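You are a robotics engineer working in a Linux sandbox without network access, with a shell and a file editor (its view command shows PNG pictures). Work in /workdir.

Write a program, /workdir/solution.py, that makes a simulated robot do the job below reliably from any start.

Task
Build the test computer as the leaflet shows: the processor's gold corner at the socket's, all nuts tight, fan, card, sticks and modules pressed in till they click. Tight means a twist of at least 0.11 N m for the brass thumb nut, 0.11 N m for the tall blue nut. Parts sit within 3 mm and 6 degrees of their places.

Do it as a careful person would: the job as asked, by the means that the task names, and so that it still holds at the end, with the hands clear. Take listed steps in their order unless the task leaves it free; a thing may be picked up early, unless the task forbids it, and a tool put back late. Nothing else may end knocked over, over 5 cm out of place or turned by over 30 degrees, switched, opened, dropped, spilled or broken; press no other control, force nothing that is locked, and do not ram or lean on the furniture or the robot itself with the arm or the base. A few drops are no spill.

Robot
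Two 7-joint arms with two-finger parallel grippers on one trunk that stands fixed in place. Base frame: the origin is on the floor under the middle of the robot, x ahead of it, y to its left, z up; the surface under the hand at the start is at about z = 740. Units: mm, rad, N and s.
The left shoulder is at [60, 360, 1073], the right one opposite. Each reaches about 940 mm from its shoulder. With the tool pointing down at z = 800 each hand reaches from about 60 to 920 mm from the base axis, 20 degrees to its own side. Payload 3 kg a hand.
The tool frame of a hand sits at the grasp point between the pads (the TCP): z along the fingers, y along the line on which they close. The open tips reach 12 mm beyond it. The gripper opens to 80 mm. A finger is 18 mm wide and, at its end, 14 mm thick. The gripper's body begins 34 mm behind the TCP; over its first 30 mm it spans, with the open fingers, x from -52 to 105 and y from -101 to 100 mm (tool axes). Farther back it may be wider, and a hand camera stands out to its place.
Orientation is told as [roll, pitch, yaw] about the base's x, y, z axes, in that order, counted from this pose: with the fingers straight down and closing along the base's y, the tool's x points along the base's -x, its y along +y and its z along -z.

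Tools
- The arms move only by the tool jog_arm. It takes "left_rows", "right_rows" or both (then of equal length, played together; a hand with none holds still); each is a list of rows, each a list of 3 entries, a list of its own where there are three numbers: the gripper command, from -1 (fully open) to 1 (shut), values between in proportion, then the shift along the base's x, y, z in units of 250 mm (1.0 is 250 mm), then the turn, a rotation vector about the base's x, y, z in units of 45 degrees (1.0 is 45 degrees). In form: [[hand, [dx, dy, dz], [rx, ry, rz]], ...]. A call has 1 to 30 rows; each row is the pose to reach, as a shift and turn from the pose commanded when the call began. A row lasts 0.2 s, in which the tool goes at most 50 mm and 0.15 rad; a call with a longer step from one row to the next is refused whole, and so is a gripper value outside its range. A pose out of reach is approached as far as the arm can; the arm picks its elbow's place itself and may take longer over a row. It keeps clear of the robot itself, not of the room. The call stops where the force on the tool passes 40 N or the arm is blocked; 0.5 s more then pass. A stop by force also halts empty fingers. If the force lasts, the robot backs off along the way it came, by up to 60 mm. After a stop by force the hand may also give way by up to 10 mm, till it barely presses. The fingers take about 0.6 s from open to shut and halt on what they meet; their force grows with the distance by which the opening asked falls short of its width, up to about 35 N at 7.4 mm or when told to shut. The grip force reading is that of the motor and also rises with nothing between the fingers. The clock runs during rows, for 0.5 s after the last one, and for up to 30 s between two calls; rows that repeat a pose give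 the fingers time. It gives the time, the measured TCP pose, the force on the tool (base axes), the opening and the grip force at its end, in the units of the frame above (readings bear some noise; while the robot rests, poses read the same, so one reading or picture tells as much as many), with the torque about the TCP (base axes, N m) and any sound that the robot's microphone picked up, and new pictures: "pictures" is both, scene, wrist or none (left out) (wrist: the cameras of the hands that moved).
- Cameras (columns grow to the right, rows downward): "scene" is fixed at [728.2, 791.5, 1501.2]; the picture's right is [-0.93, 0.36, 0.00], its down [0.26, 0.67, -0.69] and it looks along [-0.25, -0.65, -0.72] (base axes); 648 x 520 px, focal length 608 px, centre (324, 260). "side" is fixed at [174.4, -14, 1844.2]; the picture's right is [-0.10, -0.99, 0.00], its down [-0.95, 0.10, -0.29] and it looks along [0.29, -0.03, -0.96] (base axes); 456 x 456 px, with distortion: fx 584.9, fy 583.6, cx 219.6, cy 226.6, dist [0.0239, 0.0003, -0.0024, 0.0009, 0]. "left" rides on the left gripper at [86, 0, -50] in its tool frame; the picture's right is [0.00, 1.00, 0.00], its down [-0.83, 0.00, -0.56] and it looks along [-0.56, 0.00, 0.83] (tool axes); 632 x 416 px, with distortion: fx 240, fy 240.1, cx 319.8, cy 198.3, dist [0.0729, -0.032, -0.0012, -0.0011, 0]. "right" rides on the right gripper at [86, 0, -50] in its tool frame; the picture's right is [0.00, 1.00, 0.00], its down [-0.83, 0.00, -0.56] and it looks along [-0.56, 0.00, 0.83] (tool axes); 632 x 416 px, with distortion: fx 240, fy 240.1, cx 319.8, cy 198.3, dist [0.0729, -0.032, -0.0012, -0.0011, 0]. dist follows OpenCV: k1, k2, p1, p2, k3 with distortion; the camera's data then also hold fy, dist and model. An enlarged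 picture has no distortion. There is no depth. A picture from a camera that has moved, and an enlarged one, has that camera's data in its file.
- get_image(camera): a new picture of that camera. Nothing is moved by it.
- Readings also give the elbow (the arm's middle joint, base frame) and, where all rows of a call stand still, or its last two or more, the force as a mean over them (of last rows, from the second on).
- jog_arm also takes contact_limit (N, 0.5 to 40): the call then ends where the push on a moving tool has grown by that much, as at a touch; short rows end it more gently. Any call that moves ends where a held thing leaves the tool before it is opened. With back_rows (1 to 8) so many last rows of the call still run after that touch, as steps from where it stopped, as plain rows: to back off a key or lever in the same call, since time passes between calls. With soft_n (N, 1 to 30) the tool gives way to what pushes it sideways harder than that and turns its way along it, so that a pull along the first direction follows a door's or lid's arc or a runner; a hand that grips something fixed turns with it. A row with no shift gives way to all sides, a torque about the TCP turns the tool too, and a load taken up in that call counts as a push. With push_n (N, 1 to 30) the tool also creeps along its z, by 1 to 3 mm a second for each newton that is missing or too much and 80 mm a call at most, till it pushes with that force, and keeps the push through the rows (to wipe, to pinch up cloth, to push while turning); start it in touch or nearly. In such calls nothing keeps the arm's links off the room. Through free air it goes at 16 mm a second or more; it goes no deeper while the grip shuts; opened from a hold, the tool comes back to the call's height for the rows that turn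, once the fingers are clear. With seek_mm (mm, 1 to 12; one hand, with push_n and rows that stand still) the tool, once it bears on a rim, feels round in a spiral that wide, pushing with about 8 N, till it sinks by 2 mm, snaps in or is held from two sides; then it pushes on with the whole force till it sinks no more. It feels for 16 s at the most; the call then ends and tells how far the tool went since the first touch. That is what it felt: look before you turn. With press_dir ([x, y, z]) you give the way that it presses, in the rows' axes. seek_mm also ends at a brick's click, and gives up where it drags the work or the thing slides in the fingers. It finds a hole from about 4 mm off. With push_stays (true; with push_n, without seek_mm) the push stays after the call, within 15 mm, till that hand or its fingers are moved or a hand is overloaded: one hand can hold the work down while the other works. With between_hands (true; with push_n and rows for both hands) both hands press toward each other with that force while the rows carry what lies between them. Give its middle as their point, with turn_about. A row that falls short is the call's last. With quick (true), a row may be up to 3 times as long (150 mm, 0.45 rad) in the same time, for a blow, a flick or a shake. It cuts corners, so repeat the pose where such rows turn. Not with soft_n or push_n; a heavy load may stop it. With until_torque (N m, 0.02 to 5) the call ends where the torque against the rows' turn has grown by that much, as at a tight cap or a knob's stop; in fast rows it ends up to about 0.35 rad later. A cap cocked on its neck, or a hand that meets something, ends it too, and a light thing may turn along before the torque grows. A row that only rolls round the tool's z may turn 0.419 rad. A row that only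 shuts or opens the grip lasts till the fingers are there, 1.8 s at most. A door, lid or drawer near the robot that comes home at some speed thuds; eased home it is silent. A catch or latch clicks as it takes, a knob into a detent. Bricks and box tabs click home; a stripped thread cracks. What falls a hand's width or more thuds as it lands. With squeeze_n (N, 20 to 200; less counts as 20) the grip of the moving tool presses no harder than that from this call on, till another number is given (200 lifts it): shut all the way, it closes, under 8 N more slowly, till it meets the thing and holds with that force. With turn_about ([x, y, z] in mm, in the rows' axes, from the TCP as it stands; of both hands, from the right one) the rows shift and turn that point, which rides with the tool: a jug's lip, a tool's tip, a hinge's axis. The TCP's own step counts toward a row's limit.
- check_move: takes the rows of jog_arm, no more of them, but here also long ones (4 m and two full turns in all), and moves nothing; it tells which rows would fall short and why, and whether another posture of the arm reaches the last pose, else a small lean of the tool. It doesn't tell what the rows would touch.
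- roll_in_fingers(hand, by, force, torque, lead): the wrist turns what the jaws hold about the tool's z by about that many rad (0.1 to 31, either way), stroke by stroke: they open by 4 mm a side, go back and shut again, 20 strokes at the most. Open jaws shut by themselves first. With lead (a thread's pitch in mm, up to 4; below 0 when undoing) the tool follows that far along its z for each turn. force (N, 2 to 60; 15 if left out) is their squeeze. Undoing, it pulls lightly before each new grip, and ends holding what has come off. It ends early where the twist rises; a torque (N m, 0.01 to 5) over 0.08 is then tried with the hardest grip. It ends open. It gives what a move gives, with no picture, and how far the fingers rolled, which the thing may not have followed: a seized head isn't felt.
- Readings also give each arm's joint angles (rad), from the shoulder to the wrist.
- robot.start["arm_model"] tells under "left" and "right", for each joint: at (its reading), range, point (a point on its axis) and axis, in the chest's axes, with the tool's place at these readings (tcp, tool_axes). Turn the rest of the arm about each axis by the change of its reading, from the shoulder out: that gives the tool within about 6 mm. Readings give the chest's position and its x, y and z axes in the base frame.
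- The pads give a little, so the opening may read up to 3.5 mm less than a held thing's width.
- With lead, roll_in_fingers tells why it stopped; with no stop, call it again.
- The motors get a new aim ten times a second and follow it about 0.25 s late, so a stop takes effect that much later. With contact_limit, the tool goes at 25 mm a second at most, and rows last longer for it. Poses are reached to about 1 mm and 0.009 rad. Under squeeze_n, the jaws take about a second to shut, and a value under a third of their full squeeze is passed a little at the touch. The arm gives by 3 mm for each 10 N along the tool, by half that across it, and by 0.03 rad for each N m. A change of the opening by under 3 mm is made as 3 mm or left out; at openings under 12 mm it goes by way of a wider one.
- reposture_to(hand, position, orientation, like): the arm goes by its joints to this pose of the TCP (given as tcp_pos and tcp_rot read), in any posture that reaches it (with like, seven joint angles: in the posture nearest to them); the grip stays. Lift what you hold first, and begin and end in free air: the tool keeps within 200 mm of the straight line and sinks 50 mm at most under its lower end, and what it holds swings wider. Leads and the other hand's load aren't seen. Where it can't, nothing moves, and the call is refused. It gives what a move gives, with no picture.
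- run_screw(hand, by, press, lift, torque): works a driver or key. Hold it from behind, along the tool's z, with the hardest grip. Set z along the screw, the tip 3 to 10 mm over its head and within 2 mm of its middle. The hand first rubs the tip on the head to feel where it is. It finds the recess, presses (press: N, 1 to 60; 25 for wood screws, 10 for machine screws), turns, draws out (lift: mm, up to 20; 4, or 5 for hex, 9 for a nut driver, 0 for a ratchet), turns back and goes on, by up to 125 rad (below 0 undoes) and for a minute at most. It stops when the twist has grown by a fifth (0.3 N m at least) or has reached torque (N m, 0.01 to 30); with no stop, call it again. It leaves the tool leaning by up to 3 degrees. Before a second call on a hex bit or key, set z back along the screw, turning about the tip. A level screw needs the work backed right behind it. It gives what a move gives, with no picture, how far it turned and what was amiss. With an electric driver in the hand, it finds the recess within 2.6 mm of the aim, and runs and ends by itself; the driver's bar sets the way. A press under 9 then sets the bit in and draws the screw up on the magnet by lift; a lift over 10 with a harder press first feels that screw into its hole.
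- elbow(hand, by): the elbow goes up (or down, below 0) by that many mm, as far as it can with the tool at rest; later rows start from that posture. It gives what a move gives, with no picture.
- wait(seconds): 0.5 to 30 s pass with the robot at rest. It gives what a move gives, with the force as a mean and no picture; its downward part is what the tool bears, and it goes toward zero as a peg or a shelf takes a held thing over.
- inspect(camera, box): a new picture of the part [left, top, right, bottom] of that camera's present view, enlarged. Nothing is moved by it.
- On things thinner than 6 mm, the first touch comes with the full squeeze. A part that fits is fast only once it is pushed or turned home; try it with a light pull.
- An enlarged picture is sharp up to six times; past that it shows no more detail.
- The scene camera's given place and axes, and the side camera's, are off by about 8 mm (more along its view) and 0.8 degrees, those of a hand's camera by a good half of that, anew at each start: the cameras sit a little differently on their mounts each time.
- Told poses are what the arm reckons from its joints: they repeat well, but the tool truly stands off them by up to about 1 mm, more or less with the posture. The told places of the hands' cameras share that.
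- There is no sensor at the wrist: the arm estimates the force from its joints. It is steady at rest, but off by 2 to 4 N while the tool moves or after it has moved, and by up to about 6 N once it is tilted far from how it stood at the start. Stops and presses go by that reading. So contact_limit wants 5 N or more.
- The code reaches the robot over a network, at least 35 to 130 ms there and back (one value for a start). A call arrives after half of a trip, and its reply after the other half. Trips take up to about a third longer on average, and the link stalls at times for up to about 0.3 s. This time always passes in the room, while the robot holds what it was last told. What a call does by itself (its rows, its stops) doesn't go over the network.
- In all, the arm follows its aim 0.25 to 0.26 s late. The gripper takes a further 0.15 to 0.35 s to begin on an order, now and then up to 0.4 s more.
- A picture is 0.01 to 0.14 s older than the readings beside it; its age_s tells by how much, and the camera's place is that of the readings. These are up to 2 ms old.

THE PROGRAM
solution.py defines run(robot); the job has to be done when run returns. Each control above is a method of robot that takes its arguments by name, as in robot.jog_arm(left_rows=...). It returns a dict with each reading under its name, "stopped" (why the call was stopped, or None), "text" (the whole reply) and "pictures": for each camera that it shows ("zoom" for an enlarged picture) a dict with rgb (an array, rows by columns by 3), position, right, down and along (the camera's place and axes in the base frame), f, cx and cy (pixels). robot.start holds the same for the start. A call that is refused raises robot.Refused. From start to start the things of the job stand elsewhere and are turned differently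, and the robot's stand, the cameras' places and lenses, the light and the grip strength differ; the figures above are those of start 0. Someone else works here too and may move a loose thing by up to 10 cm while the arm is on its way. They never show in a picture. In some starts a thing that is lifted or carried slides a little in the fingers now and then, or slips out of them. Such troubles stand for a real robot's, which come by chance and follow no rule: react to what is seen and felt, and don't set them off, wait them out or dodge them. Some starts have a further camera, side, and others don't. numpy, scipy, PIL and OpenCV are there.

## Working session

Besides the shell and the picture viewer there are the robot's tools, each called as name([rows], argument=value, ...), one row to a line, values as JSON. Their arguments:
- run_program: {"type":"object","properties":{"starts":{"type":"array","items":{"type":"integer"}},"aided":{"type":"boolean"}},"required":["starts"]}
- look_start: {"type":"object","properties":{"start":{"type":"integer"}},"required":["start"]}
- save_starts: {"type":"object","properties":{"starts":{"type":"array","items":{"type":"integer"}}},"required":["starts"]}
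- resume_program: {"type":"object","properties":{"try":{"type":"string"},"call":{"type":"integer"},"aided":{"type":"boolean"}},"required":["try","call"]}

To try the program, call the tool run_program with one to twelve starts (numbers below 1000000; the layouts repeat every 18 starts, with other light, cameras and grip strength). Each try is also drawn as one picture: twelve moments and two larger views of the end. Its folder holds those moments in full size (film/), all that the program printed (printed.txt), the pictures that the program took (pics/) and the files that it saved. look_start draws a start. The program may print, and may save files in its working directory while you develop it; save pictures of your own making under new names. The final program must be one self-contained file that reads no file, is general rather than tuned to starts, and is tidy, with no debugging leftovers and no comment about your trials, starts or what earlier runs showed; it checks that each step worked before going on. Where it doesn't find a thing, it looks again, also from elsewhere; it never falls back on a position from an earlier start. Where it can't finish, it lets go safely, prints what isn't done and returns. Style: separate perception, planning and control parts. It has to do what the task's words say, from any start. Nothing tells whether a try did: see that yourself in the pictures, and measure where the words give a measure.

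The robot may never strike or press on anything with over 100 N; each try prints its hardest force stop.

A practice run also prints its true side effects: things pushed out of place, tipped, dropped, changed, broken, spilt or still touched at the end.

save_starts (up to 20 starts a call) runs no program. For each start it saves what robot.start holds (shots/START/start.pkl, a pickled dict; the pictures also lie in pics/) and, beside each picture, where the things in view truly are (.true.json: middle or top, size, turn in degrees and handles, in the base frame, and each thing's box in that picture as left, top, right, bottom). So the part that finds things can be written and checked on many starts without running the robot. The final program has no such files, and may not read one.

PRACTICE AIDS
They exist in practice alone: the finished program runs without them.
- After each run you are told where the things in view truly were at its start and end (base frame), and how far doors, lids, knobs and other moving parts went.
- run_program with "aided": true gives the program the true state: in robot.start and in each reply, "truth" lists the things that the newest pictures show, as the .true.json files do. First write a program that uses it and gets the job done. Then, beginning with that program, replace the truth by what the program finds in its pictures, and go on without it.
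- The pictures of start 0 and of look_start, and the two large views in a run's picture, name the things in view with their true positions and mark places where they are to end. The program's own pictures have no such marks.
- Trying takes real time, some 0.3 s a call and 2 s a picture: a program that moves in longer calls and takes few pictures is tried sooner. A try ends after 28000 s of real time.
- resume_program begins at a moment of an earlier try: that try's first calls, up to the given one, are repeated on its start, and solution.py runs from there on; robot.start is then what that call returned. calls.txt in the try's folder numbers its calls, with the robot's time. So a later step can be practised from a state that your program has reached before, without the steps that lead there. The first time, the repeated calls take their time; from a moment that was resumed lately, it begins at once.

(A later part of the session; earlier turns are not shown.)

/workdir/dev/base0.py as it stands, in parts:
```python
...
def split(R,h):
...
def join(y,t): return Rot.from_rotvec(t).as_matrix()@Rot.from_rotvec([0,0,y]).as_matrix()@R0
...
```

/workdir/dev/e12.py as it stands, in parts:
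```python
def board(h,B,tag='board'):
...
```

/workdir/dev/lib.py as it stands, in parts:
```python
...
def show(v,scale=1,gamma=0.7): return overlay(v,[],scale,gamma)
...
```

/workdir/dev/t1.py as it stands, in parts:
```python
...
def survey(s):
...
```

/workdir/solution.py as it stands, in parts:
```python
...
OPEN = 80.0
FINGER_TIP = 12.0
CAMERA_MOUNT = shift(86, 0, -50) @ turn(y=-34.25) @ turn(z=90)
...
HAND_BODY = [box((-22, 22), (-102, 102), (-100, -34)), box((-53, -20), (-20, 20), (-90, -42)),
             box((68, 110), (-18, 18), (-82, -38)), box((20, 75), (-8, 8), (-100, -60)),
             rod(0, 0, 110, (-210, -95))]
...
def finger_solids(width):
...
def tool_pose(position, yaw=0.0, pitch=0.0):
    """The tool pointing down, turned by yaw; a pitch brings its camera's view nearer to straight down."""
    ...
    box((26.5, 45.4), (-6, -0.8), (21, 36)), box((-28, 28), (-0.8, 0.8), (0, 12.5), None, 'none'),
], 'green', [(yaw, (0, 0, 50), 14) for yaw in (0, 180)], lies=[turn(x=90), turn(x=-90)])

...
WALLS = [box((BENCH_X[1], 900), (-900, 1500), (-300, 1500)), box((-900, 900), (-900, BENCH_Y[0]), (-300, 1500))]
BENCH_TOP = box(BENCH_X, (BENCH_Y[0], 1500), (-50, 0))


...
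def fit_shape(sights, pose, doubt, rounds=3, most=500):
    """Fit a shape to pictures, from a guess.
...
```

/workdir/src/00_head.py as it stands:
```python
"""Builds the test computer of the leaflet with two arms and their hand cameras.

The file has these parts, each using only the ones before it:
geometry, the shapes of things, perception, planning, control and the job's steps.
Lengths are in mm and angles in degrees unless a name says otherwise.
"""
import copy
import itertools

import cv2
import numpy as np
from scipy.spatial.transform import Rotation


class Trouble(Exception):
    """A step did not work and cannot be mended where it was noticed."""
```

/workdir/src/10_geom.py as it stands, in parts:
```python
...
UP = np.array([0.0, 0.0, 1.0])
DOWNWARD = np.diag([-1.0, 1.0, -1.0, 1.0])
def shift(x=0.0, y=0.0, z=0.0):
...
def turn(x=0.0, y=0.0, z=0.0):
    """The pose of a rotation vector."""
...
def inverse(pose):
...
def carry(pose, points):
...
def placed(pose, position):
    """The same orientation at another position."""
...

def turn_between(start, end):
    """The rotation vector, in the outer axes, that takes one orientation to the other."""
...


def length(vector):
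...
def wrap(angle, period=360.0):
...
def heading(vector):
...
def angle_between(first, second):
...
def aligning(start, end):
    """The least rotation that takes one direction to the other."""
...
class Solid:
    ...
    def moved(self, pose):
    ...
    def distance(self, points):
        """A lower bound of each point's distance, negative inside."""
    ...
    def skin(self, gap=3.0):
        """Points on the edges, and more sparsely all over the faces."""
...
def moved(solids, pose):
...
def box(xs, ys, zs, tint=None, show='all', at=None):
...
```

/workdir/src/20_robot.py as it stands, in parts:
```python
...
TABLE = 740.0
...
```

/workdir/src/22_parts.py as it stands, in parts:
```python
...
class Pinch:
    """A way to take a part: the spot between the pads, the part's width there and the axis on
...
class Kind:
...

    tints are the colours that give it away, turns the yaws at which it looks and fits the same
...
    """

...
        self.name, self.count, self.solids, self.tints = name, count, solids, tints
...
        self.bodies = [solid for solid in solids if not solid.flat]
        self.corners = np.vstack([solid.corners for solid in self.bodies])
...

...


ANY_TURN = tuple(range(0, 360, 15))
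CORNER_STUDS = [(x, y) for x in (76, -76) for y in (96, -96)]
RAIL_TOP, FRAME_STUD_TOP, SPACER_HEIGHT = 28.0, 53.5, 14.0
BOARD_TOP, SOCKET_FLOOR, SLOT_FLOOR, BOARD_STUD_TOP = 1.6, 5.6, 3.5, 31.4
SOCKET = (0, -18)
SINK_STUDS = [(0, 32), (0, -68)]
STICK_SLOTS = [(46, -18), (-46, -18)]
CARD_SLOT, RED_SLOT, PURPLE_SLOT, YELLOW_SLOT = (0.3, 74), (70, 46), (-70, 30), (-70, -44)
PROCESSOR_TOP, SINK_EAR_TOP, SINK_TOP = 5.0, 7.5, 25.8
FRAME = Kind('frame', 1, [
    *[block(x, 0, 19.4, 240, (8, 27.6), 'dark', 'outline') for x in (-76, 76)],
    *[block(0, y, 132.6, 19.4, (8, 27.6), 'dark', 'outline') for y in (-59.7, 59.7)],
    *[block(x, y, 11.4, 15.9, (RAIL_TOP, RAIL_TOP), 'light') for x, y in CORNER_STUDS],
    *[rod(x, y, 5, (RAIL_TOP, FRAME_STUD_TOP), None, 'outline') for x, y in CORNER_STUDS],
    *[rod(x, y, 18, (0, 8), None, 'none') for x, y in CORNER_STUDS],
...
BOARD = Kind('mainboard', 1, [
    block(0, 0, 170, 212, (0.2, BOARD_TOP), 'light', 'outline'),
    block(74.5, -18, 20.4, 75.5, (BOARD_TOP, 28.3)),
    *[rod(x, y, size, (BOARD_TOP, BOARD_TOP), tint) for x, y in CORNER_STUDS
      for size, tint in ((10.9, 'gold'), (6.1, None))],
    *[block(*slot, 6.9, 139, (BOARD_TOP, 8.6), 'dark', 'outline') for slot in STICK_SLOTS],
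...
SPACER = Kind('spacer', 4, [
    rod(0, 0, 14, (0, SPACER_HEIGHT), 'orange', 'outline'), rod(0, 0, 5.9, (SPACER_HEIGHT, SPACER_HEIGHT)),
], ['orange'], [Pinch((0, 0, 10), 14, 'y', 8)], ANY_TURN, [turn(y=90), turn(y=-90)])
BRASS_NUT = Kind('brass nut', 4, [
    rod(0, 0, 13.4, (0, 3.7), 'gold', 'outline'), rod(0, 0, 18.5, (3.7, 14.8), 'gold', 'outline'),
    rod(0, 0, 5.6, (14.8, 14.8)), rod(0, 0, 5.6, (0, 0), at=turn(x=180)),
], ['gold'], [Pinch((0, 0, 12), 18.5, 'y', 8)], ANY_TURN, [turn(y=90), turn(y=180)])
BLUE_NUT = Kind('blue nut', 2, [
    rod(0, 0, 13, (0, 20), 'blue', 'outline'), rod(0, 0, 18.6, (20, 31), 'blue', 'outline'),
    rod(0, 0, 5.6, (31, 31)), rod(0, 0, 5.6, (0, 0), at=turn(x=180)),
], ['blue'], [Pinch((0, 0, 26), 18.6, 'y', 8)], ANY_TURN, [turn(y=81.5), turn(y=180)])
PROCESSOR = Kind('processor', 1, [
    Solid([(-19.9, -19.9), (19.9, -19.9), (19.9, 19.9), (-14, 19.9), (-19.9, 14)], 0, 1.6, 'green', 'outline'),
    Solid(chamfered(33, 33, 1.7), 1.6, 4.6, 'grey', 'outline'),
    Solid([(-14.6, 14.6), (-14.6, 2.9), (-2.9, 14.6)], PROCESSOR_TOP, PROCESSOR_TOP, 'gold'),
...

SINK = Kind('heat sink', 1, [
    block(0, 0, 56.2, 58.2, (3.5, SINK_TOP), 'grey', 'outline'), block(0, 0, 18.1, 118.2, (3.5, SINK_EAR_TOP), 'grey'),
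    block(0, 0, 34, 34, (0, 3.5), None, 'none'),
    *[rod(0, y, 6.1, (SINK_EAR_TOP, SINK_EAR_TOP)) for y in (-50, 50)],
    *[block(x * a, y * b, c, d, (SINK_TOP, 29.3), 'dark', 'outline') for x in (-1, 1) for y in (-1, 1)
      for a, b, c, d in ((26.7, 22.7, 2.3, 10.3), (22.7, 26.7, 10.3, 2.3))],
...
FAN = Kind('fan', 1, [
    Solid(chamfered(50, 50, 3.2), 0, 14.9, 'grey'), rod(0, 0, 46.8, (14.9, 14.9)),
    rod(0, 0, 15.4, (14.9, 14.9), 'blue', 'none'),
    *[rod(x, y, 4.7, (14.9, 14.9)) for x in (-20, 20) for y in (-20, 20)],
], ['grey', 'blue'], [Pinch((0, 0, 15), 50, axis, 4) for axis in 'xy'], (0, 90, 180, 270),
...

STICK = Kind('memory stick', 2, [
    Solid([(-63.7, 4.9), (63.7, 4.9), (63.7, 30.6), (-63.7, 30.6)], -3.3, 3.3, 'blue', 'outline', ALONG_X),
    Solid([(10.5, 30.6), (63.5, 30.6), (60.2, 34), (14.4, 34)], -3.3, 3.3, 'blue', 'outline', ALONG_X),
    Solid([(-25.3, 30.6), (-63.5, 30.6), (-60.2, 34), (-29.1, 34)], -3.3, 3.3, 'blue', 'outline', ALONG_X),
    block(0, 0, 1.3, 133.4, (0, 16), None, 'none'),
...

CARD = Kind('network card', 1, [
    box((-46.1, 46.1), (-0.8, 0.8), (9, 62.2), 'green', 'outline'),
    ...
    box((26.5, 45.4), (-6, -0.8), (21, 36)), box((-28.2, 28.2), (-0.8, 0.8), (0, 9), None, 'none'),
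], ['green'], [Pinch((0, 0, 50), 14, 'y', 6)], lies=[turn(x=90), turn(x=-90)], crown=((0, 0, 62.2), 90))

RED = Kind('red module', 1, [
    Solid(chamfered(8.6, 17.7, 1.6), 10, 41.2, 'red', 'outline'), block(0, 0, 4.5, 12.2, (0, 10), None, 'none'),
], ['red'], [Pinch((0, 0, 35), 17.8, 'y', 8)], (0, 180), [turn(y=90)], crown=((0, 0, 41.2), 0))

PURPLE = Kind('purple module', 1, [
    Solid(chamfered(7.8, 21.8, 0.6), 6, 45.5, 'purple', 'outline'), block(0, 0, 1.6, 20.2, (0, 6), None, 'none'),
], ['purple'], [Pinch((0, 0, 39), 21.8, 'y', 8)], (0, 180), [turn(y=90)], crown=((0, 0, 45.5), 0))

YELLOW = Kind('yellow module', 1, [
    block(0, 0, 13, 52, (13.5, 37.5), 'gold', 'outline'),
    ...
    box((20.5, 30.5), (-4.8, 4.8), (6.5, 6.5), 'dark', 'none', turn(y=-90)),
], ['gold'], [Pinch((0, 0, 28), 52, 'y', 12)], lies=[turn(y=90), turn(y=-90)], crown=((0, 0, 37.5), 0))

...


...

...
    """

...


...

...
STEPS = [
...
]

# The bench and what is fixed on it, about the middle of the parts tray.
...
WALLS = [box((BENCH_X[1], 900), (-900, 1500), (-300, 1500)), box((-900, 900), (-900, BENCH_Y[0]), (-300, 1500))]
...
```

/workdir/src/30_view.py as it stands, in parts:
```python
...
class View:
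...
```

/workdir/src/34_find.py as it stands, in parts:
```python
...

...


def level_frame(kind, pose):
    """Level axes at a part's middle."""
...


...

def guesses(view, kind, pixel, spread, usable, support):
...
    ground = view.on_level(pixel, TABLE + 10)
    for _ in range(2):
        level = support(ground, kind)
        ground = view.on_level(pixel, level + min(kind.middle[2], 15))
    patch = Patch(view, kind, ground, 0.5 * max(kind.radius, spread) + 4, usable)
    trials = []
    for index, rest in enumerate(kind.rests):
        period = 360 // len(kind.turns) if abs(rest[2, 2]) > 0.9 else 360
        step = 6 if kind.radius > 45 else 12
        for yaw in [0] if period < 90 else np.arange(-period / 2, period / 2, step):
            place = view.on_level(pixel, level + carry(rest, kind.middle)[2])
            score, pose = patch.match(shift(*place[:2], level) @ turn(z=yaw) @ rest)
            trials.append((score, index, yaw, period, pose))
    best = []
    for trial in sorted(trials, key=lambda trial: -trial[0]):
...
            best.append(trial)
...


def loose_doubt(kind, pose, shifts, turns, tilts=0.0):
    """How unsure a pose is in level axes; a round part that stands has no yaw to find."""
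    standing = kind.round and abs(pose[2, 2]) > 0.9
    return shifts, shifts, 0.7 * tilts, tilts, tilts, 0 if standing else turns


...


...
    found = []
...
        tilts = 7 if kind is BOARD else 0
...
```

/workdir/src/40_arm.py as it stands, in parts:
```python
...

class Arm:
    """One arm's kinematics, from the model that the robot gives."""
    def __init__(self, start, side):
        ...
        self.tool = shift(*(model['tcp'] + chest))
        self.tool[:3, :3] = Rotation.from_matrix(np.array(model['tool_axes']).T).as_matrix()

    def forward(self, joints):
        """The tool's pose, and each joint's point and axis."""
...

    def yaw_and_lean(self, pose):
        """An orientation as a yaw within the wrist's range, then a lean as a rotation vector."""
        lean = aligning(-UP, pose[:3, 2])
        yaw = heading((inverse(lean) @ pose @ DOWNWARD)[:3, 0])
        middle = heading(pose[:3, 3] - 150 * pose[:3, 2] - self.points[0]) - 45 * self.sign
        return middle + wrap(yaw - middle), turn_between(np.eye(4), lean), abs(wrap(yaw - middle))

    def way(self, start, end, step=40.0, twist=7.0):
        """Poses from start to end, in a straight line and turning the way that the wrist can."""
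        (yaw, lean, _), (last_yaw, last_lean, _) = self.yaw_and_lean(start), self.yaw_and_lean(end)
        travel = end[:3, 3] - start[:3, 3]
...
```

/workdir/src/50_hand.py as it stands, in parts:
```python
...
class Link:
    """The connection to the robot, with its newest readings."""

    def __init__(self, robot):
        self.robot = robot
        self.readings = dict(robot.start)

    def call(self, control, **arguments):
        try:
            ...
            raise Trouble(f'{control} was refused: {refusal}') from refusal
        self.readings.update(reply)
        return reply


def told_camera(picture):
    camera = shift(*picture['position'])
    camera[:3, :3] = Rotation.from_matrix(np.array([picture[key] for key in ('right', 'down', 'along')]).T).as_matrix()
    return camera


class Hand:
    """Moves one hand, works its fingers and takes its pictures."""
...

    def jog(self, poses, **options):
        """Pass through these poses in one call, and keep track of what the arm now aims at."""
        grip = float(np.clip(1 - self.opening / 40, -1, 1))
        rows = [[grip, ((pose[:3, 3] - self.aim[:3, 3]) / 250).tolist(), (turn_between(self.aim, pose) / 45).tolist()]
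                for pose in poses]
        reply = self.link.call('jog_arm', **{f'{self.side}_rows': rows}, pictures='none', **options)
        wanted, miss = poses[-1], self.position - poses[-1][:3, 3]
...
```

```bash
cd /workdir; python3 - <<'E'
import re
def sub(path, a, b):
    s=open(path).read(); assert s.count(a)==1,(path,a,s.count(a)); open(path,'w').write(s.replace(a,b))
p='src/22_parts.py'
sub(p,'''    tints are the colours that give it away, turns the yaws at which it looks and fits the same
    (ANY_TURN for a round one) and lies the other ways in which it may come to rest.
    """

    def __init__(self, name, count, solids, tints, pinches=(), turns=(0,), lies=()):
        self.name, self.count, self.solids, self.tints = name, count, solids, tints
        self.pinches, self.turns, self.round = pinches, turns, turns is ANY_TURN
''','''    tints are the colours that give it away, turns the yaws at which it looks and fits the same
    (ANY_TURN for a round one) and lies the other ways in which it may come to rest. A part that is
    pressed in has a crown: where shut fingers can push it, and with which yaw.
    """

    def __init__(self, name, count, solids, tints, pinches=(), turns=(0,), lies=(), crown=None):
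        self.name, self.count, self.solids, self.tints = name, count, solids, tints
        self.pinches, self.turns, self.round, self.crown = pinches, turns, turns is ANY_TURN, crown
''')
sub(p,"], ['green'], [Pinch((0, 0, 11.3), 40, axis, 0) for axis in 'yx'])","], ['green', 'grey'], [Pinch((0, 0, 11), 40, axis, 2) for axis in 'yx'])")
sub(p,"for axis in 'xy'], (0, 90, 180, 270))","for axis in 'xy'], (0, 90, 180, 270),\n    crown=((0, 0, 14.9), 0))")
sub(p,"], ['blue'], [Pinch((0, 0, 28), 6.6, 'x', 6)], lies=[turn(y=90), turn(y=-90)])","], ['blue'], [Pinch((0, y, 28), 6.6, 'x', 6) for y in (0, 46, -46)], lies=[turn(y=90), turn(y=-90)],\n    crown=((0, -6, 30.6), 0))")
sub(p,"lies=[turn(x=90), turn(x=-90)])","lies=[turn(x=90), turn(x=-90)], crown=((0, 0, 62.2), 90))")
sub(p,"(0, 180), [turn(y=90)])\n\nPURPLE","(0, 180), [turn(y=90)], crown=((0, 0, 41.2), 0))\n\nPURPLE")
sub(p,"(0, 180), [turn(y=90)])\n\nYELLOW","(0, 180), [turn(y=90)], crown=((0, 0, 45.5), 0))\n\nYELLOW")
sub(p,"[Pinch((0, 0, 28), 52, 'y', 8)], lies=[turn(y=90), turn(y=-90)])","[Pinch((0, 0, 28), 52, 'y', 12)], lies=[turn(y=90), turn(y=-90)], crown=((0, 0, 37.5), 0))")
sub(p,"KINDS = [BOARD, FRAME, STICK, CARD, YELLOW, PROCESSOR, SINK, FAN, RED, PURPLE, BLUE_NUT, BRASS_NUT, SPACER]\n",
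'''KINDS = [BOARD, FRAME, STICK, CARD, YELLOW, FAN, SINK, PROCESSOR, RED, PURPLE, BLUE_NUT, BRASS_NUT, SPACER]
TOPPLING = [STICK, CARD, RED, PURPLE, YELLOW]


class Place:
    """Where a part belongs, in the frame's axes.

    Coming down, the part meets its stud or slot at entry above that, and it is surely
    on or in it at inside. There it is left to slide, or it is pressed or screwed home.
    """

    def __init__(self, kind, spot, height, entry, inside, fixing=None):
        self.kind, self.pose = kind, shift(*spot, height)
        self.entry, self.inside, self.fixing = entry, inside, fixing


BOARD_LEVEL = RAIL_TOP + SPACER_HEIGHT + 0.2
SINK_LEVEL = BOARD_LEVEL + SOCKET_FLOOR + PROCESSOR_TOP
SLOT_LEVEL = BOARD_LEVEL + SLOT_FLOOR
FRAME_PLACE = Place(FRAME, (0, 0), 0, 0, 0)
BOARD_PLACE = Place(BOARD, (0, 0), BOARD_LEVEL, FRAME_STUD_TOP - BOARD_LEVEL, 6)

# The leaflet's steps; within one step the order is free.
STEPS = [
    [Place(SPACER, stud, RAIL_TOP, FRAME_STUD_TOP - RAIL_TOP, 12) for stud in CORNER_STUDS],
    [BOARD_PLACE],
    [Place(BRASS_NUT, stud, BOARD_LEVEL + BOARD_TOP, 9.7, 7.3, 'screw') for stud in CORNER_STUDS],
    [Place(PROCESSOR, SOCKET, BOARD_LEVEL + SOCKET_FLOOR, 3, 2.5)],
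    [Place(SINK, SOCKET, SINK_LEVEL, 17.3, 5)],
    [Place(BLUE_NUT, stud, SINK_LEVEL + SINK_EAR_TOP, 13.3, 11, 'screw') for stud in SINK_STUDS],
    [Place(FAN, SOCKET, SINK_LEVEL + SINK_TOP, 5, 3, 'press')],
    [Place(STICK, slot, SLOT_LEVEL, 5.1, 3.3, 'press') for slot in STICK_SLOTS],
    [Place(CARD, CARD_SLOT, SLOT_LEVEL, 8, 5, 'press')],
    [Place(RED, RED_SLOT, SLOT_LEVEL, 8, 5, 'press')],
    [Place(PURPLE, PURPLE_SLOT, SLOT_LEVEL, 5.1, 3.3, 'press')],
    [Place(YELLOW, YELLOW_SLOT, SLOT_LEVEL, 9.1, 6.5, 'press')],
]
''')
sub(p,"BENCH_TOP = box(BENCH_X, (BENCH_Y[0], 1500), (-50, 0))\n","NEXT_BENCH = [box((-300, 900), (BENCH_Y[1] + 15, 1500), (0, 70)), box((-300, 900), (BENCH_Y[1] + 190, 1500), (0, 400))]\n")

p='src/34_find.py'
s=open(p).read()
s=s[:s.index('def guesses(')]+'''def guesses(view, kind, pixel, spread, usable, support):
    """The scores and poses that best match a patch of colour; support gives the height to rest on."""
    ground = view.on_level(pixel, TABLE + 10)
    for _ in range(2):
        level = support(ground, kind)
        ground = view.on_level(pixel, level + min(kind.middle[2], 15))
    patch = Patch(view, kind, ground, 0.5 * max(kind.radius, spread) + 4, usable)
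    trials = []
    for index, rest in enumerate(kind.rests):
        period = 360 // len(kind.turns) if abs(rest[2, 2]) > 0.9 else 360
        step = 6 if kind.radius > 45 else 12
        for yaw in [0] if period < 90 else np.arange(-period / 2, period / 2, step):
            place = view.on_level(pixel, level + carry(rest, kind.middle)[2])
            score, pose = patch.match(shift(*place[:2], level) @ turn(z=yaw) @ rest)
            trials.append((score, index, yaw, period, pose))
    best = []
    for trial in sorted(trials, key=lambda trial: -trial[0]):
        rivals = [other for other in best if other[1] == trial[1]]
        if len(rivals) < 3 and all(abs(wrap(trial[2] - other[2], trial[3])) > 30 for other in rivals):
            best.append(trial)
    return [(trial[0], trial[4]) for trial in best[:5] if trial[0] > best[0][0] - 0.15]


def loose_doubt(kind, pose, shifts, turns, tilts=0.0):
    """How unsure a pose is in level axes; a round part that stands has no yaw to find."""
    standing = kind.round and abs(pose[2, 2]) > 0.9
    return shifts, shifts, 0.7 * tilts, tilts, tilts, 0 if standing else turns


def judge(view, kind, pose, doubt):
    """A part's merit by edges and colours, up to 1, and its pose fitted from a guess."""
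    pose, score = refit([view], kind.solids, pose, level_frame(kind, pose), doubt, most=350)
    return (score + colour_score(view, kind, pose)) / 2, pose


def identify(view, kind, pixel, usable, support):
    """The merit and pose of the part of this kind that best explains what lies at a pixel."""
    found = []
    for _, pose in guesses(view, kind, pixel, 0, usable, support):
        tilts = 7 if kind is BOARD else 0
        merit, pose = judge(view, kind, pose, loose_doubt(kind, pose, 2 + kind.radius / 18, 5, tilts))
        if tilts:
            merit, pose = judge(view, kind, pose, loose_doubt(kind, pose, 3, 1.5, 3))
        found.append((merit + 0.03 * (pose[2, 2] > 0.9), pose))
    return max(found, key=lambda entry: entry[0])


def surroundings(kind, pose, margin):
    """Points that frame a part with a margin."""
    return (carry(pose, kind.corners)[:, None] + margin * np.vstack([np.eye(3), -np.eye(3)])).reshape(-1, 3)


def search(view, closer, kind, usable, support):
    """Yields the merit and pose of each patch that could be a part of this kind.

    closer gives an enlarged view about some points, and usable the pixels of a view that may count.
    """
    for pixel, spread in blobs(view, kind, usable(view)):
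        score, pose = guesses(view, kind, pixel, spread, usable(view), support)[0]
        if score > WORTH_A_LOOK and view.inside(view.project(carry(pose, kind.skin)), 2).mean() > 0.93:
            close = closer(surroundings(kind, pose, 10 + 0.2 * kind.radius))
            yield identify(close, kind, close.project(carry(pose, kind.middle)), usable(close), support)
'''
s=s.replace("def level_frame(","WORTH_A_LOOK, FOUND = 0.25, 0.5\n\n\ndef level_frame(",1)
open(p,'w').write(s)
E
cat > src/36_scene.py <<'E'
# ---------------------------------------------------------------------------
# Perception: what is where
# ---------------------------------------------------------------------------

class Thing:
    """One part. Once it is on the build it has a place, and once it is fast there it is done."""

    def __init__(self, kind, pose):
        self.kind, self.pose = kind, pose
        self.place, self.done = None, False

    @property
    def middle(self):
        return carry(self.pose, self.kind.middle)


def unblocked(view):
    """The pixels that the view's own hand and its load leave free."""
    return ~cover(view, [solid for solids, pose in view.blockers for solid in moved(solids, pose)], 2)


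class Scene:
    """The bench with its fixtures, the parts on it and which of its spots have been seen."""

    def __init__(self, tray):
        self.tray = tray
        self.things = []
        self.supports = moved([*TRAY.solids, PEDESTAL, *BOARD_REST], tray)
        self.leaflet = LEAFLET.moved(tray)
        self.fixtures = self.supports + moved([*HOLDERS, LEAFLET, *WALLS, *NEXT_BENCH], tray)
        self.top = box(BENCH_X, BENCH_Y, (0, 40)).moved(tray)
        spots = carry(tray, [(x, y, 8) for x in np.arange(BENCH_X[0] + 10, BENCH_X[1], 15)
                             for y in np.arange(BENCH_Y[0] + 10, BENCH_Y[1], 15)])
        self.spots = spots[self.leaflet.distance(spots) > 10]
        self.seen = np.zeros(len(self.spots), bool)

    def of(self, kind):
        return [thing for thing in self.things if thing.kind is kind]

    def loose(self, kind=None):
        return [thing for thing in self.things if thing.place is None and kind in (None, thing.kind)]

    def at(self, place):
        return next((thing for thing in self.things if thing.place is place), None)

    @property
    def base(self):
        """The part that the others are put on: the frame, and later the mainboard."""
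        return self.at(BOARD_PLACE) or self.at(FRAME_PLACE)

    def pose_of(self, place):
        return self.base.pose @ inverse(self.base.place.pose) @ place.pose

    def move_build(self, base_pose):
        change = base_pose @ inverse(self.base.pose)
        for thing in self.things:
            if thing.place is not None:
                thing.pose = change @ thing.pose

    def blockers(self, but=()):
        """What can hide something, as a View takes it."""
        return [(thing.kind.bodies, thing.pose) for thing in self.things if thing not in but] + [
            ([self.leaflet], np.eye(4))]

    def support(self, place, kind):
        """The height on which a part of this kind would rest at a place."""
        if kind in (BOARD, FRAME):
            return TABLE + 10 * (kind is BOARD)
        solids = self.supports + [BOARD.bodies[0].moved(board.pose) for board in self.of(BOARD) if board.place]
        return max([TABLE] + [solid.corners[:, 2].max() for solid in solids
                              if solid.distance(np.r_[place[:2], solid.middle[2]]) < 0])

    def unexplained(self, view, kind):
        """The pixels on the bench where no known part accounts for a colour of this kind."""
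        known = [solid.moved(thing.pose) for thing in self.things for solid in thing.kind.solids
                 if any(tint == solid.tint or tint not in HUES for tint in kind.tints)]
        return (cover(view, [self.top]) & ~cover(view, [self.leaflet], 2)
                & ~cover(view, known, 1.5 * view.focal / (view.eye[2] - TABLE) + 1))

    def in_sight(self, view, thing):
        """The share of a part that the view should show."""
        points = carry(thing.pose, thing.kind.skin[::max(1, len(thing.kind.skin) // 60)])
        others = view.behind(self.blockers([thing]))
        return np.mean(view.inside(view.project(points), 2) & ~others.hidden(points))

    def take_in(self, view, closer):
        """Forget the loose parts that a view no longer shows, and add those that it newly shows."""
        for thing in self.loose():
            if self.in_sight(view, thing) > 0.9 and colour_score(view, thing.kind, thing.pose) < 0.12:
                self.things.remove(thing)
        for kind in KINDS:
            self.add_found(view, closer, kind)
        self.seen |= self.shown(view, self.spots)

    def add_found(self, view, closer, kind):
        def usable(picture):
            return self.unexplained(picture, kind) & ~cover(picture, moved(*view.blockers[0]), 2)

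        candidates = search(view, lambda points: closer(points).behind(self.blockers()), kind, usable, self.support)
        while len(self.of(kind)) < kind.count:
            merit, pose = next(candidates, (None, None))
            if merit is None:
                break
            if merit > FOUND:
                self.things.append(Thing(kind, pose))
                self.things[-1].place = FRAME_PLACE if kind is FRAME else None

    def shown(self, view, points):
        """Which points a view shows, near enough to make out a small part."""
        depth = (points - view.eye) @ view.camera[:3, 2]
        steep = (view.eye[2] - points[:, 2]) > 0.68 * np.linalg.norm(points - view.eye, axis=1)
        clear = view.inside(view.project(points), 12) & steep & (depth < view.focal / 0.55)
        clear[clear] = ~view.behind(self.blockers()).hidden(points[clear], 4)
        return clear


def find_tray(view, closer):
    """The parts tray's pose, which tells where the bench's fixtures are; None if it is not shown."""
    found = search(view, closer, TRAY, unblocked, lambda place, kind: TABLE)
    return next((pose for merit, pose in found if merit > FOUND), None)
E
cat > dev/t2.py <<'E'
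exec(open('/workdir/dev/t1.py').read().split("if __name__")[0])
_g=guesses; _i=identify; LOG=[]
def guesses(view,kind,pixel,spread,*a):
    r=_g(view,kind,pixel,spread,*a)
    if spread: LOG.append([kind.name[:6],r[0][0],None])
    return r
def identify(*a):
    r=_i(*a); LOG[-1][2]=r[0]; return r
FOUND=0.42
for s in map(int,sys.argv[1:]):
    V,truth=survey(s); t0=time.time(); LOG.clear()
    sc=Scene(find_tray(V[0],lambda p:V[0]))
    for v in V: sc.take_in(v,lambda p:v)
    print(s,f'{time.time()-t0:.0f}s',len(LOG),' '.join(f'{k}:{a:.2f}/{b:.2f}' for k,a,b in LOG if b is not None),'MISS',[k.name for k in KINDS if len(sc.of(k))<k.count], 'PROC',[round(a,2) for k,a,b in LOG if k=='proces'],flush=True)
E
OMP_NUM_THREADS=1 python3 dev/t2.py 36 37 38 39 2>&1 | tail -20
```

```text
36 16s 74 tray:0.71/0.74 frame:0.49/0.57 memory:0.35/0.47 memory:0.29/0.25 memory:0.30/0.25 yellow:0.64/0.64 fan:0.29/0.40 fan:0.27/0.41 fan:0.67/0.84 heat s:0.49/0.63 red mo:0.67/0.78 purple:0.25/0.35 blue n:0.83/0.74 blue n:0.83/0.74 brass :0.57/0.57 brass :0.65/0.61 brass :0.28/0.38 brass :0.27/0.38 proces:0.26/0.37 purple:0.39/0.43 brass :0.78/0.83 brass :0.77/0.80 brass :0.76/0.81 spacer:0.59/0.74 spacer:0.55/0.64 spacer:0.63/0.73 brass :0.43/0.46 mainbo:0.47/0.72 networ:0.57/0.70 proces:0.47/0.51 brass :0.79/0.81 MISS ['memory stick', 'spacer'] PROC [0.17, 0.14, 0.22, 0.07, 0.09, 0.21, 0.16, 0.24, 0.14, 0.1, 0.26, 0.23, 0.21, 0.15, 0.18, 0.13, 0.03, 0.18, 0.14, 0.21, 0.2, 0.47]
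37 14s 59 tray:0.69/0.74 frame:0.49/0.60 memory:0.47/0.51 memory:0.27/0.30 memory:0.28/0.30 memory:0.26/0.43 yellow:0.73/0.43 fan:0.43/0.22 fan:0.34/0.39 fan:0.27/0.76 heat s:0.56/0.72 red mo:0.64/0.73 purple:0.34/0.37 blue n:0.80/0.86 blue n:0.85/0.79 brass :0.58/0.51 brass :0.49/0.51 purple:0.46/0.49 brass :0.49/0.44 brass :0.63/0.63 spacer:0.54/0.63 spacer:0.56/0.64 mainbo:0.42/0.66 brass :0.77/0.78 networ:0.56/0.69 proces:0.37/0.42 MISS ['spacer'] PROC [0.18, 0.16, 0.11, 0.21, 0.11, 0.22, 0.17, 0.14, 0.19, 0.16, 0.24, 0.16, 0.16, 0.18, 0.14, 0.06, 0.16, 0.15, 0.18, 0.37]
38 14s 62 tray:0.70/0.73 frame:0.53/0.62 memory:0.45/0.54 memory:0.32/0.49 yellow:0.67/0.71 fan:0.29/0.41 fan:0.43/0.25 fan:0.56/0.79 heat s:0.40/0.63 red mo:0.68/0.80 purple:0.38/0.42 blue n:0.83/0.76 blue n:0.85/0.83 brass :0.58/0.53 spacer:0.47/0.71 purple:0.46/0.53 brass :0.50/0.49 brass :0.73/0.78 brass :0.75/0.80 spacer:0.52/0.71 spacer:0.52/0.64 mainbo:0.35/0.72 brass :0.76/0.80 spacer:0.48/0.63 networ:0.58/0.69 proces:0.37/0.42 MISS [] PROC [0.17, 0.18, 0.02, 0.25, 0.19, 0.13, 0.2, 0.16, 0.14, 0.21, 0.14, 0.25, 0.15, 0.03, 0.17, 0.14, 0.04, 0.14, 0.05, 0.18, 0.14, 0.2, 0.2, 0.37]
39 16s 77 tray:0.70/0.74 memory:0.48/0.52 memory:0.33/0.50 yellow:0.61/0.67 fan:0.38/0.32 fan:0.44/0.27 fan:0.35/0.38 fan:0.55/0.77 heat s:0.33/0.27 heat s:0.58/0.73 red mo:0.67/0.78 purple:0.32/0.36 blue n:0.79/0.85 blue n:0.84/0.73 brass :0.71/0.65 frame:0.39/0.64 purple:0.46/0.50 brass :0.45/0.46 brass :0.77/0.81 brass :0.75/0.76 spacer:0.61/0.76 brass :0.41/0.41 spacer:0.40/0.60 mainbo:0.36/0.61 brass :0.72/0.71 networ:0.56/0.68 proces:0.39/0.43 MISS ['spacer'] PROC [0.17, 0.19, 0.19, 0.01, 0.23, 0.19, 0.2, 0.16, 0.14, 0.18, 0.24, 0.22, 0.22, 0.15, 0.05, 0.16, 0.14, 0.04, 0.17, 0.14, 0.15, 0.21, 0.39]
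```

```bash
cd /workdir; python3 - <<'E'
def sub(path, a, b):
    s=open(path).read(); assert s.count(a)==1,(path,a,s.count(a)); open(path,'w').write(s.replace(a,b))
sub('src/00_head.py','import copy\nimport itertools\n','import copy\nimport functools\nimport itertools\nfrom collections import namedtuple\n')
sub('src/10_geom.py','''def turn_between(''','''def at_height(pose, height):
    return placed(pose, (*pose[:2, 3], height))


def turn_between(''')
p='src/36_scene.py'
sub(p,"        self.fixtures = self.supports + moved([*HOLDERS, LEAFLET, *WALLS, *NEXT_BENCH], tray)\n","        self.screens = moved([LEAFLET, *HOLDERS], tray)\n        self.fixtures = self.supports + self.screens + moved([*WALLS, *NEXT_BENCH], tray)\n")
sub(p,"([self.leaflet], np.eye(4))]","(self.screens, np.eye(4))]")
p='src/40_arm.py'
sub(p,"        self.tool[:3, :3] = Rotation.from_matrix(np.array(model['tool_axes']).T).as_matrix()\n","        self.tool[:3, :3] = Rotation.from_matrix(np.array(model['tool_axes']).T).as_matrix()\n        self.strains = {}\n")
sub(p,'''    def yaw_and_lean(self, pose):
        """An orientation as a yaw within the wrist's range, then a lean as a rotation vector."""
        lean = aligning(-UP, pose[:3, 2])
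        yaw = heading((inverse(lean) @ pose @ DOWNWARD)[:3, 0])
        middle = heading(pose[:3, 3] - 150 * pose[:3, 2] - self.points[0]) - 45 * self.sign
        return middle + wrap(yaw - middle), turn_between(np.eye(4), lean), abs(wrap(yaw - middle))
''','''    def wrist(self, pose):
        """The way from the shoulder to the wrist."""
        return pose[:3, 3] - WRIST * pose[:3, 2] - self.points[0]

    def twist(self, pose):
        """About how far a pose turns the last joint from the middle of its range."""
        return wrap(heading(pose[:3, 1]) - 90 - heading(self.wrist(pose)) + 45 * self.sign)

    def yaw_and_lean(self, pose):
        """An orientation as a yaw within the wrist's range, then a lean as a rotation vector."""
        lean = aligning(-UP, pose[:3, 2])
        yaw = heading((inverse(lean) @ pose @ DOWNWARD)[:3, 0])
        middle = heading(self.wrist(pose)) - 45 * self.sign
        return middle + wrap(yaw - middle), turn_between(np.eye(4), lean)

    def may_reach(self, pose):
        return length(self.wrist(pose)) < 800 and self.sign * pose[1, 3] > -260 and abs(self.twist(pose)) < 158

    def posture(self, pose):
        """The joints for a pose, come to from the tool pointing down with the elbow up."""
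        yaw, lean = self.yaw_and_lean(pose)
        wrist = self.wrist(pose)
        bearing = heading(wrist)
        joints = np.array([-self.sign * np.radians(bearing), 0.3, 0, 1.8, 0, 1.0, self.sign * np.radians(yaw - bearing)])
        for share in np.linspace(0, 1, 2 + int(length(lean) / 15))[length(lean) < 1:]:
            stage = shift(*self.points[0] + wrist) @ turn(*share * lean) @ turn(z=yaw) @ DOWNWARD @ shift(z=WRIST)
            joints = self.reach(joints, stage, rounds=4, upright=0.3)
        return self.reach(joints, pose, rounds=4)

    def strain(self, pose):
        """How awkward a pose is for the arm, from 0 up; infinite where it is out of reach."""
        key = tuple(np.round(np.r_[pose[:3, 3] / 8, pose[:3, 1] * 20, pose[:3, 2] * 20]))
        if key not in self.strains:
            joints = self.posture(pose)
            spare = np.minimum(joints - self.limits[:, 0], self.limits[:, 1] - joints).min()
            reached = length(self.forward(joints)[0][:3, 3] - pose[:3, 3]) < 1 and spare > 0.1 and joints[3] > 0.75
            self.strains[key] = (8 * max(0.0, 0.4 - spare) + 8 * max(0.0, 1.2 - joints[3])
                                 + 10 * max(0.0, 0.35 - abs(joints[5]))) if reached else np.inf
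        return self.strains[key]
''')
sub(p,"(yaw, lean, _), (last_yaw, last_lean, _) =","(yaw, lean), (last_yaw, last_lean) =")
sub(p,"class Arm:","WRIST = 207.0\n\n\nclass Arm:")
p='src/50_hand.py'
sub(p,'''def told_camera(picture):
    camera = shift(*picture['position'])
    camera[:3, :3] = Rotation.from_matrix(np.array([picture[key] for key in ('right', 'down', 'along')]).T).as_matrix()
    return camera


''','')
sub(p,'''    """The connection to the robot, with its newest readings."""
''','''    """The connection to the robot, with its newest readings and a count of the clicks it has heard."""
''')
sub(p,"        self.readings = dict(robot.start)\n","        self.readings = dict(robot.start)\n        self.clicks = 0\n")
sub(p,"        self.readings.update(reply)\n","""        self.readings.update(reply)
        self.clicks += any('heard' in line and ('snap' in line or 'click' in line) for line in reply['text'].split('\\n'))
""")
sub(p,'''    def jog(self, poses, **options):
        """Pass through these poses in one call, and keep track of what the arm now aims at."""
        grip = float(np.clip(1 - self.opening / 40, -1, 1))
        rows = [[grip, ((pose[:3, 3] - self.aim[:3, 3]) / 250).tolist(), (turn_between(self.aim, pose) / 45).tolist()]
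                for pose in poses]
''','''    def jog(self, poses, openings=None, **options):
        """Pass through these poses in one call, and keep track of what the arm now aims at."""
        openings = openings or [self.opening] * len(poses)
        self.opening = openings[-1]
        rows = [[float(1 - opening / 40), ((pose[:3, 3] - self.aim[:3, 3]) / 250).tolist(),
                 (turn_between(self.aim, pose) / 45).tolist()] for pose, opening in zip(poses, openings)]
''')
E
cat > src/42_clear.py <<'E'
# ---------------------------------------------------------------------------
# Planning: room for the hand
# ---------------------------------------------------------------------------

# Sideways margins in mm, and what it costs to make do with each.
CROWDING = {11: 0.0, 7: 0.7, 4: 2.0, 2: 6.0, 1: 14.0}


@functools.cache
def body_skin():
    points = np.vstack([solid.skin(2.0 if solid.corners[:, 2].max() > -45 else 5.0) for solid in HAND_BODY])
    return points[(points[:, 2] > -46) | (np.arange(len(points)) % 4 == 0)]


@functools.cache
def finger_skin(*widths):
    return np.vstack([solid.skin(2.0) for width in widths for solid in finger_solids(width)])


class Relief:
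    """The height of whatever stands on the bench, as a map with cells of 1 mm."""

    def __init__(self, origin, heights, solids):
        self.origin, self.heights = origin, heights.copy()
        for solid in solids:
            self.add(solid)
        self.grown = [self.heights]

    def add(self, solid):
        low = np.clip(np.floor(solid.corners.min(0)[:2] - self.origin), 0, self.heights.shape).astype(int)
        high = np.clip(np.ceil(solid.corners.max(0)[:2] - self.origin) + 1, 0, self.heights.shape).astype(int)
        x, y = np.arange(low[0], high[0])[:, None] + self.origin[0], np.arange(low[1], high[1]) + self.origin[1]
        top, bottom = np.inf, -np.inf
        for normal, level in zip(solid.normals, solid.levels):
            plane = (level - normal[0] * x - normal[1] * y) / (normal[2] or 1e-9)
            top, bottom = (np.minimum(top, plane), bottom) if normal[2] >= 0 else (top, np.maximum(bottom, plane))
        part = self.heights[low[0]:high[0], low[1]:high[1]]
        part[:] = np.where(top >= bottom, np.maximum(part, top), part)

    def cells(self, points):
        cells = np.clip(np.round(points[..., :2] - self.origin).astype(int), 0, np.array(self.heights.shape) - 1)
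        return cells[..., 0], cells[..., 1]

    def headroom(self, points, margin):
        """How far the points could sink, if all that stands there were wider by the margin."""
        while len(self.grown) <= margin:
            shape = cv2.MORPH_RECT if len(self.grown) % 5 in (1, 3) else cv2.MORPH_CROSS
            self.grown.append(cv2.dilate(self.grown[-1], cv2.getStructuringElement(shape, (3, 3))))
        return float((points[:, 2] - self.grown[margin][self.cells(points)]).min())

    def sinking(self, tool, fingers, margin=1):
        """How far the hand could sink from a pose and still keep this margin."""
        room = self.headroom(carry(tool, fingers), margin) - 0.5
        if room < -20:
            return room
        return min(room, self.headroom(carry(tool, body_skin()), margin + 1) - 0.4 * margin - 0.8)

    def crowding(self, tool, fingers):
        """What the lack of room about the hand costs; infinite where the hand would touch."""
        if self.sinking(tool, fingers) < 0:
            return np.inf
        return next(cost for margin, cost in CROWDING.items() if self.sinking(tool, fingers, margin) >= 0)


E
cat > src/44_plan.py <<'E'
# ---------------------------------------------------------------------------
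# Planning: holds, transfers, routes and viewpoints
# ---------------------------------------------------------------------------

FINGER_PLAY = 8.0
MOST_LEAN = 52.0
LOOK_BACK = 65.0

Stance = namedtuple('Stance', 'cost side tool part', defaults=(None, None, None))
Transfer = namedtuple('Transfer', 'cost thing hold pick put place', defaults=(None,) * 5)
Sweep = namedtuple('Sweep', 'cost side hold first last', defaults=(None,) * 4)
NO_STANCE, NO_TRANSFER = Stance(np.inf), Transfer(np.inf)


def cheapest(options, default):
    return min(options, key=lambda option: option.cost, default=default)


def lean_of(tool):
    return float(np.degrees(np.arccos(np.clip(-tool[2, 2], -1, 1))))


def lean_cost(tool):
    return (lean_of(tool) / 15) ** 2 if lean_of(tool) <= MOST_LEAN else np.inf


class Hold:
    """A way to hold a part: tool is the tool's pose in the part's axes."""

    def __init__(self, kind, pinch, tool, cost):
        self.kind, self.pinch, self.tool, self.cost = kind, pinch, tool, cost
        self.opening = pinch.width + FINGER_PLAY
        self.fingers = finger_skin(pinch.width, self.opening)

    @functools.cached_property
    def fits(self):
        """Whether the hand keeps off the rest of the part."""
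        skin = carry(inverse(self.tool), self.kind.skin)
        return (all(solid.distance(skin).min() > 4 for solid in HAND_BODY)
                and all(solid.distance(skin).min() > 1 for solid in finger_solids(self.opening)))


@functools.cache
def holds_of(kind):
    holds = []
    for rank, pinch in enumerate(kind.pinches):
        for sign, pitch, short in itertools.product((1, -1), range(-180, 180, 4), np.arange(0, pinch.slack + 0.1, 1.5)):
            tool = tool_pose(pinch.spot, heading(sign * pinch.axis) - 90, pitch) @ shift(z=-short)
            holds.append(Hold(kind, pinch, tool, min(rank, 1) + 0.2 * short))
    return holds


def alike(kind, pose):
    """The poses that a part could just as well be said to have."""
    return [pose @ turn(z=yaw) for yaw in kind.turns] if abs(pose[2, 2]) > 0.9 else [pose]


def lookout(tool):
    """From where the hand's camera has a good view of what the tool is to reach."""
    return tool @ shift(z=-LOOK_BACK)


class Setting:
    """The bench as it is now, without the parts to be moved: where could a hand stand in it?"""

    def __init__(self, planner, without):
        self.planner, self.scene, self.arms = planner, planner.scene, planner.arms
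        solids = [solid.moved(thing.pose) for thing in self.scene.things if thing not in without
                  for solid in thing.kind.bodies]
        self.relief = Relief(planner.fixed.origin, planner.fixed.heights, solids)
        self.stances = {}

    def tool_cost(self, side, tool, fingers, limit=np.inf):
        """What speaks against a pose, its lean apart; not worked out beyond the limit."""
        arm = self.arms[side]
        if not arm.may_reach(tool):
            return np.inf
        cost = (arm.twist(tool) / 110) ** 2 + (max(0.0, -arm.sign * tool[1, 3] - 60) / 70) ** 2
        cost += self.planner.shunning(side, tool)
        for term in (lambda: self.relief.crowding(tool, fingers), lambda: arm.strain(tool)):
            cost = cost + term() if cost < limit else np.inf
        return cost

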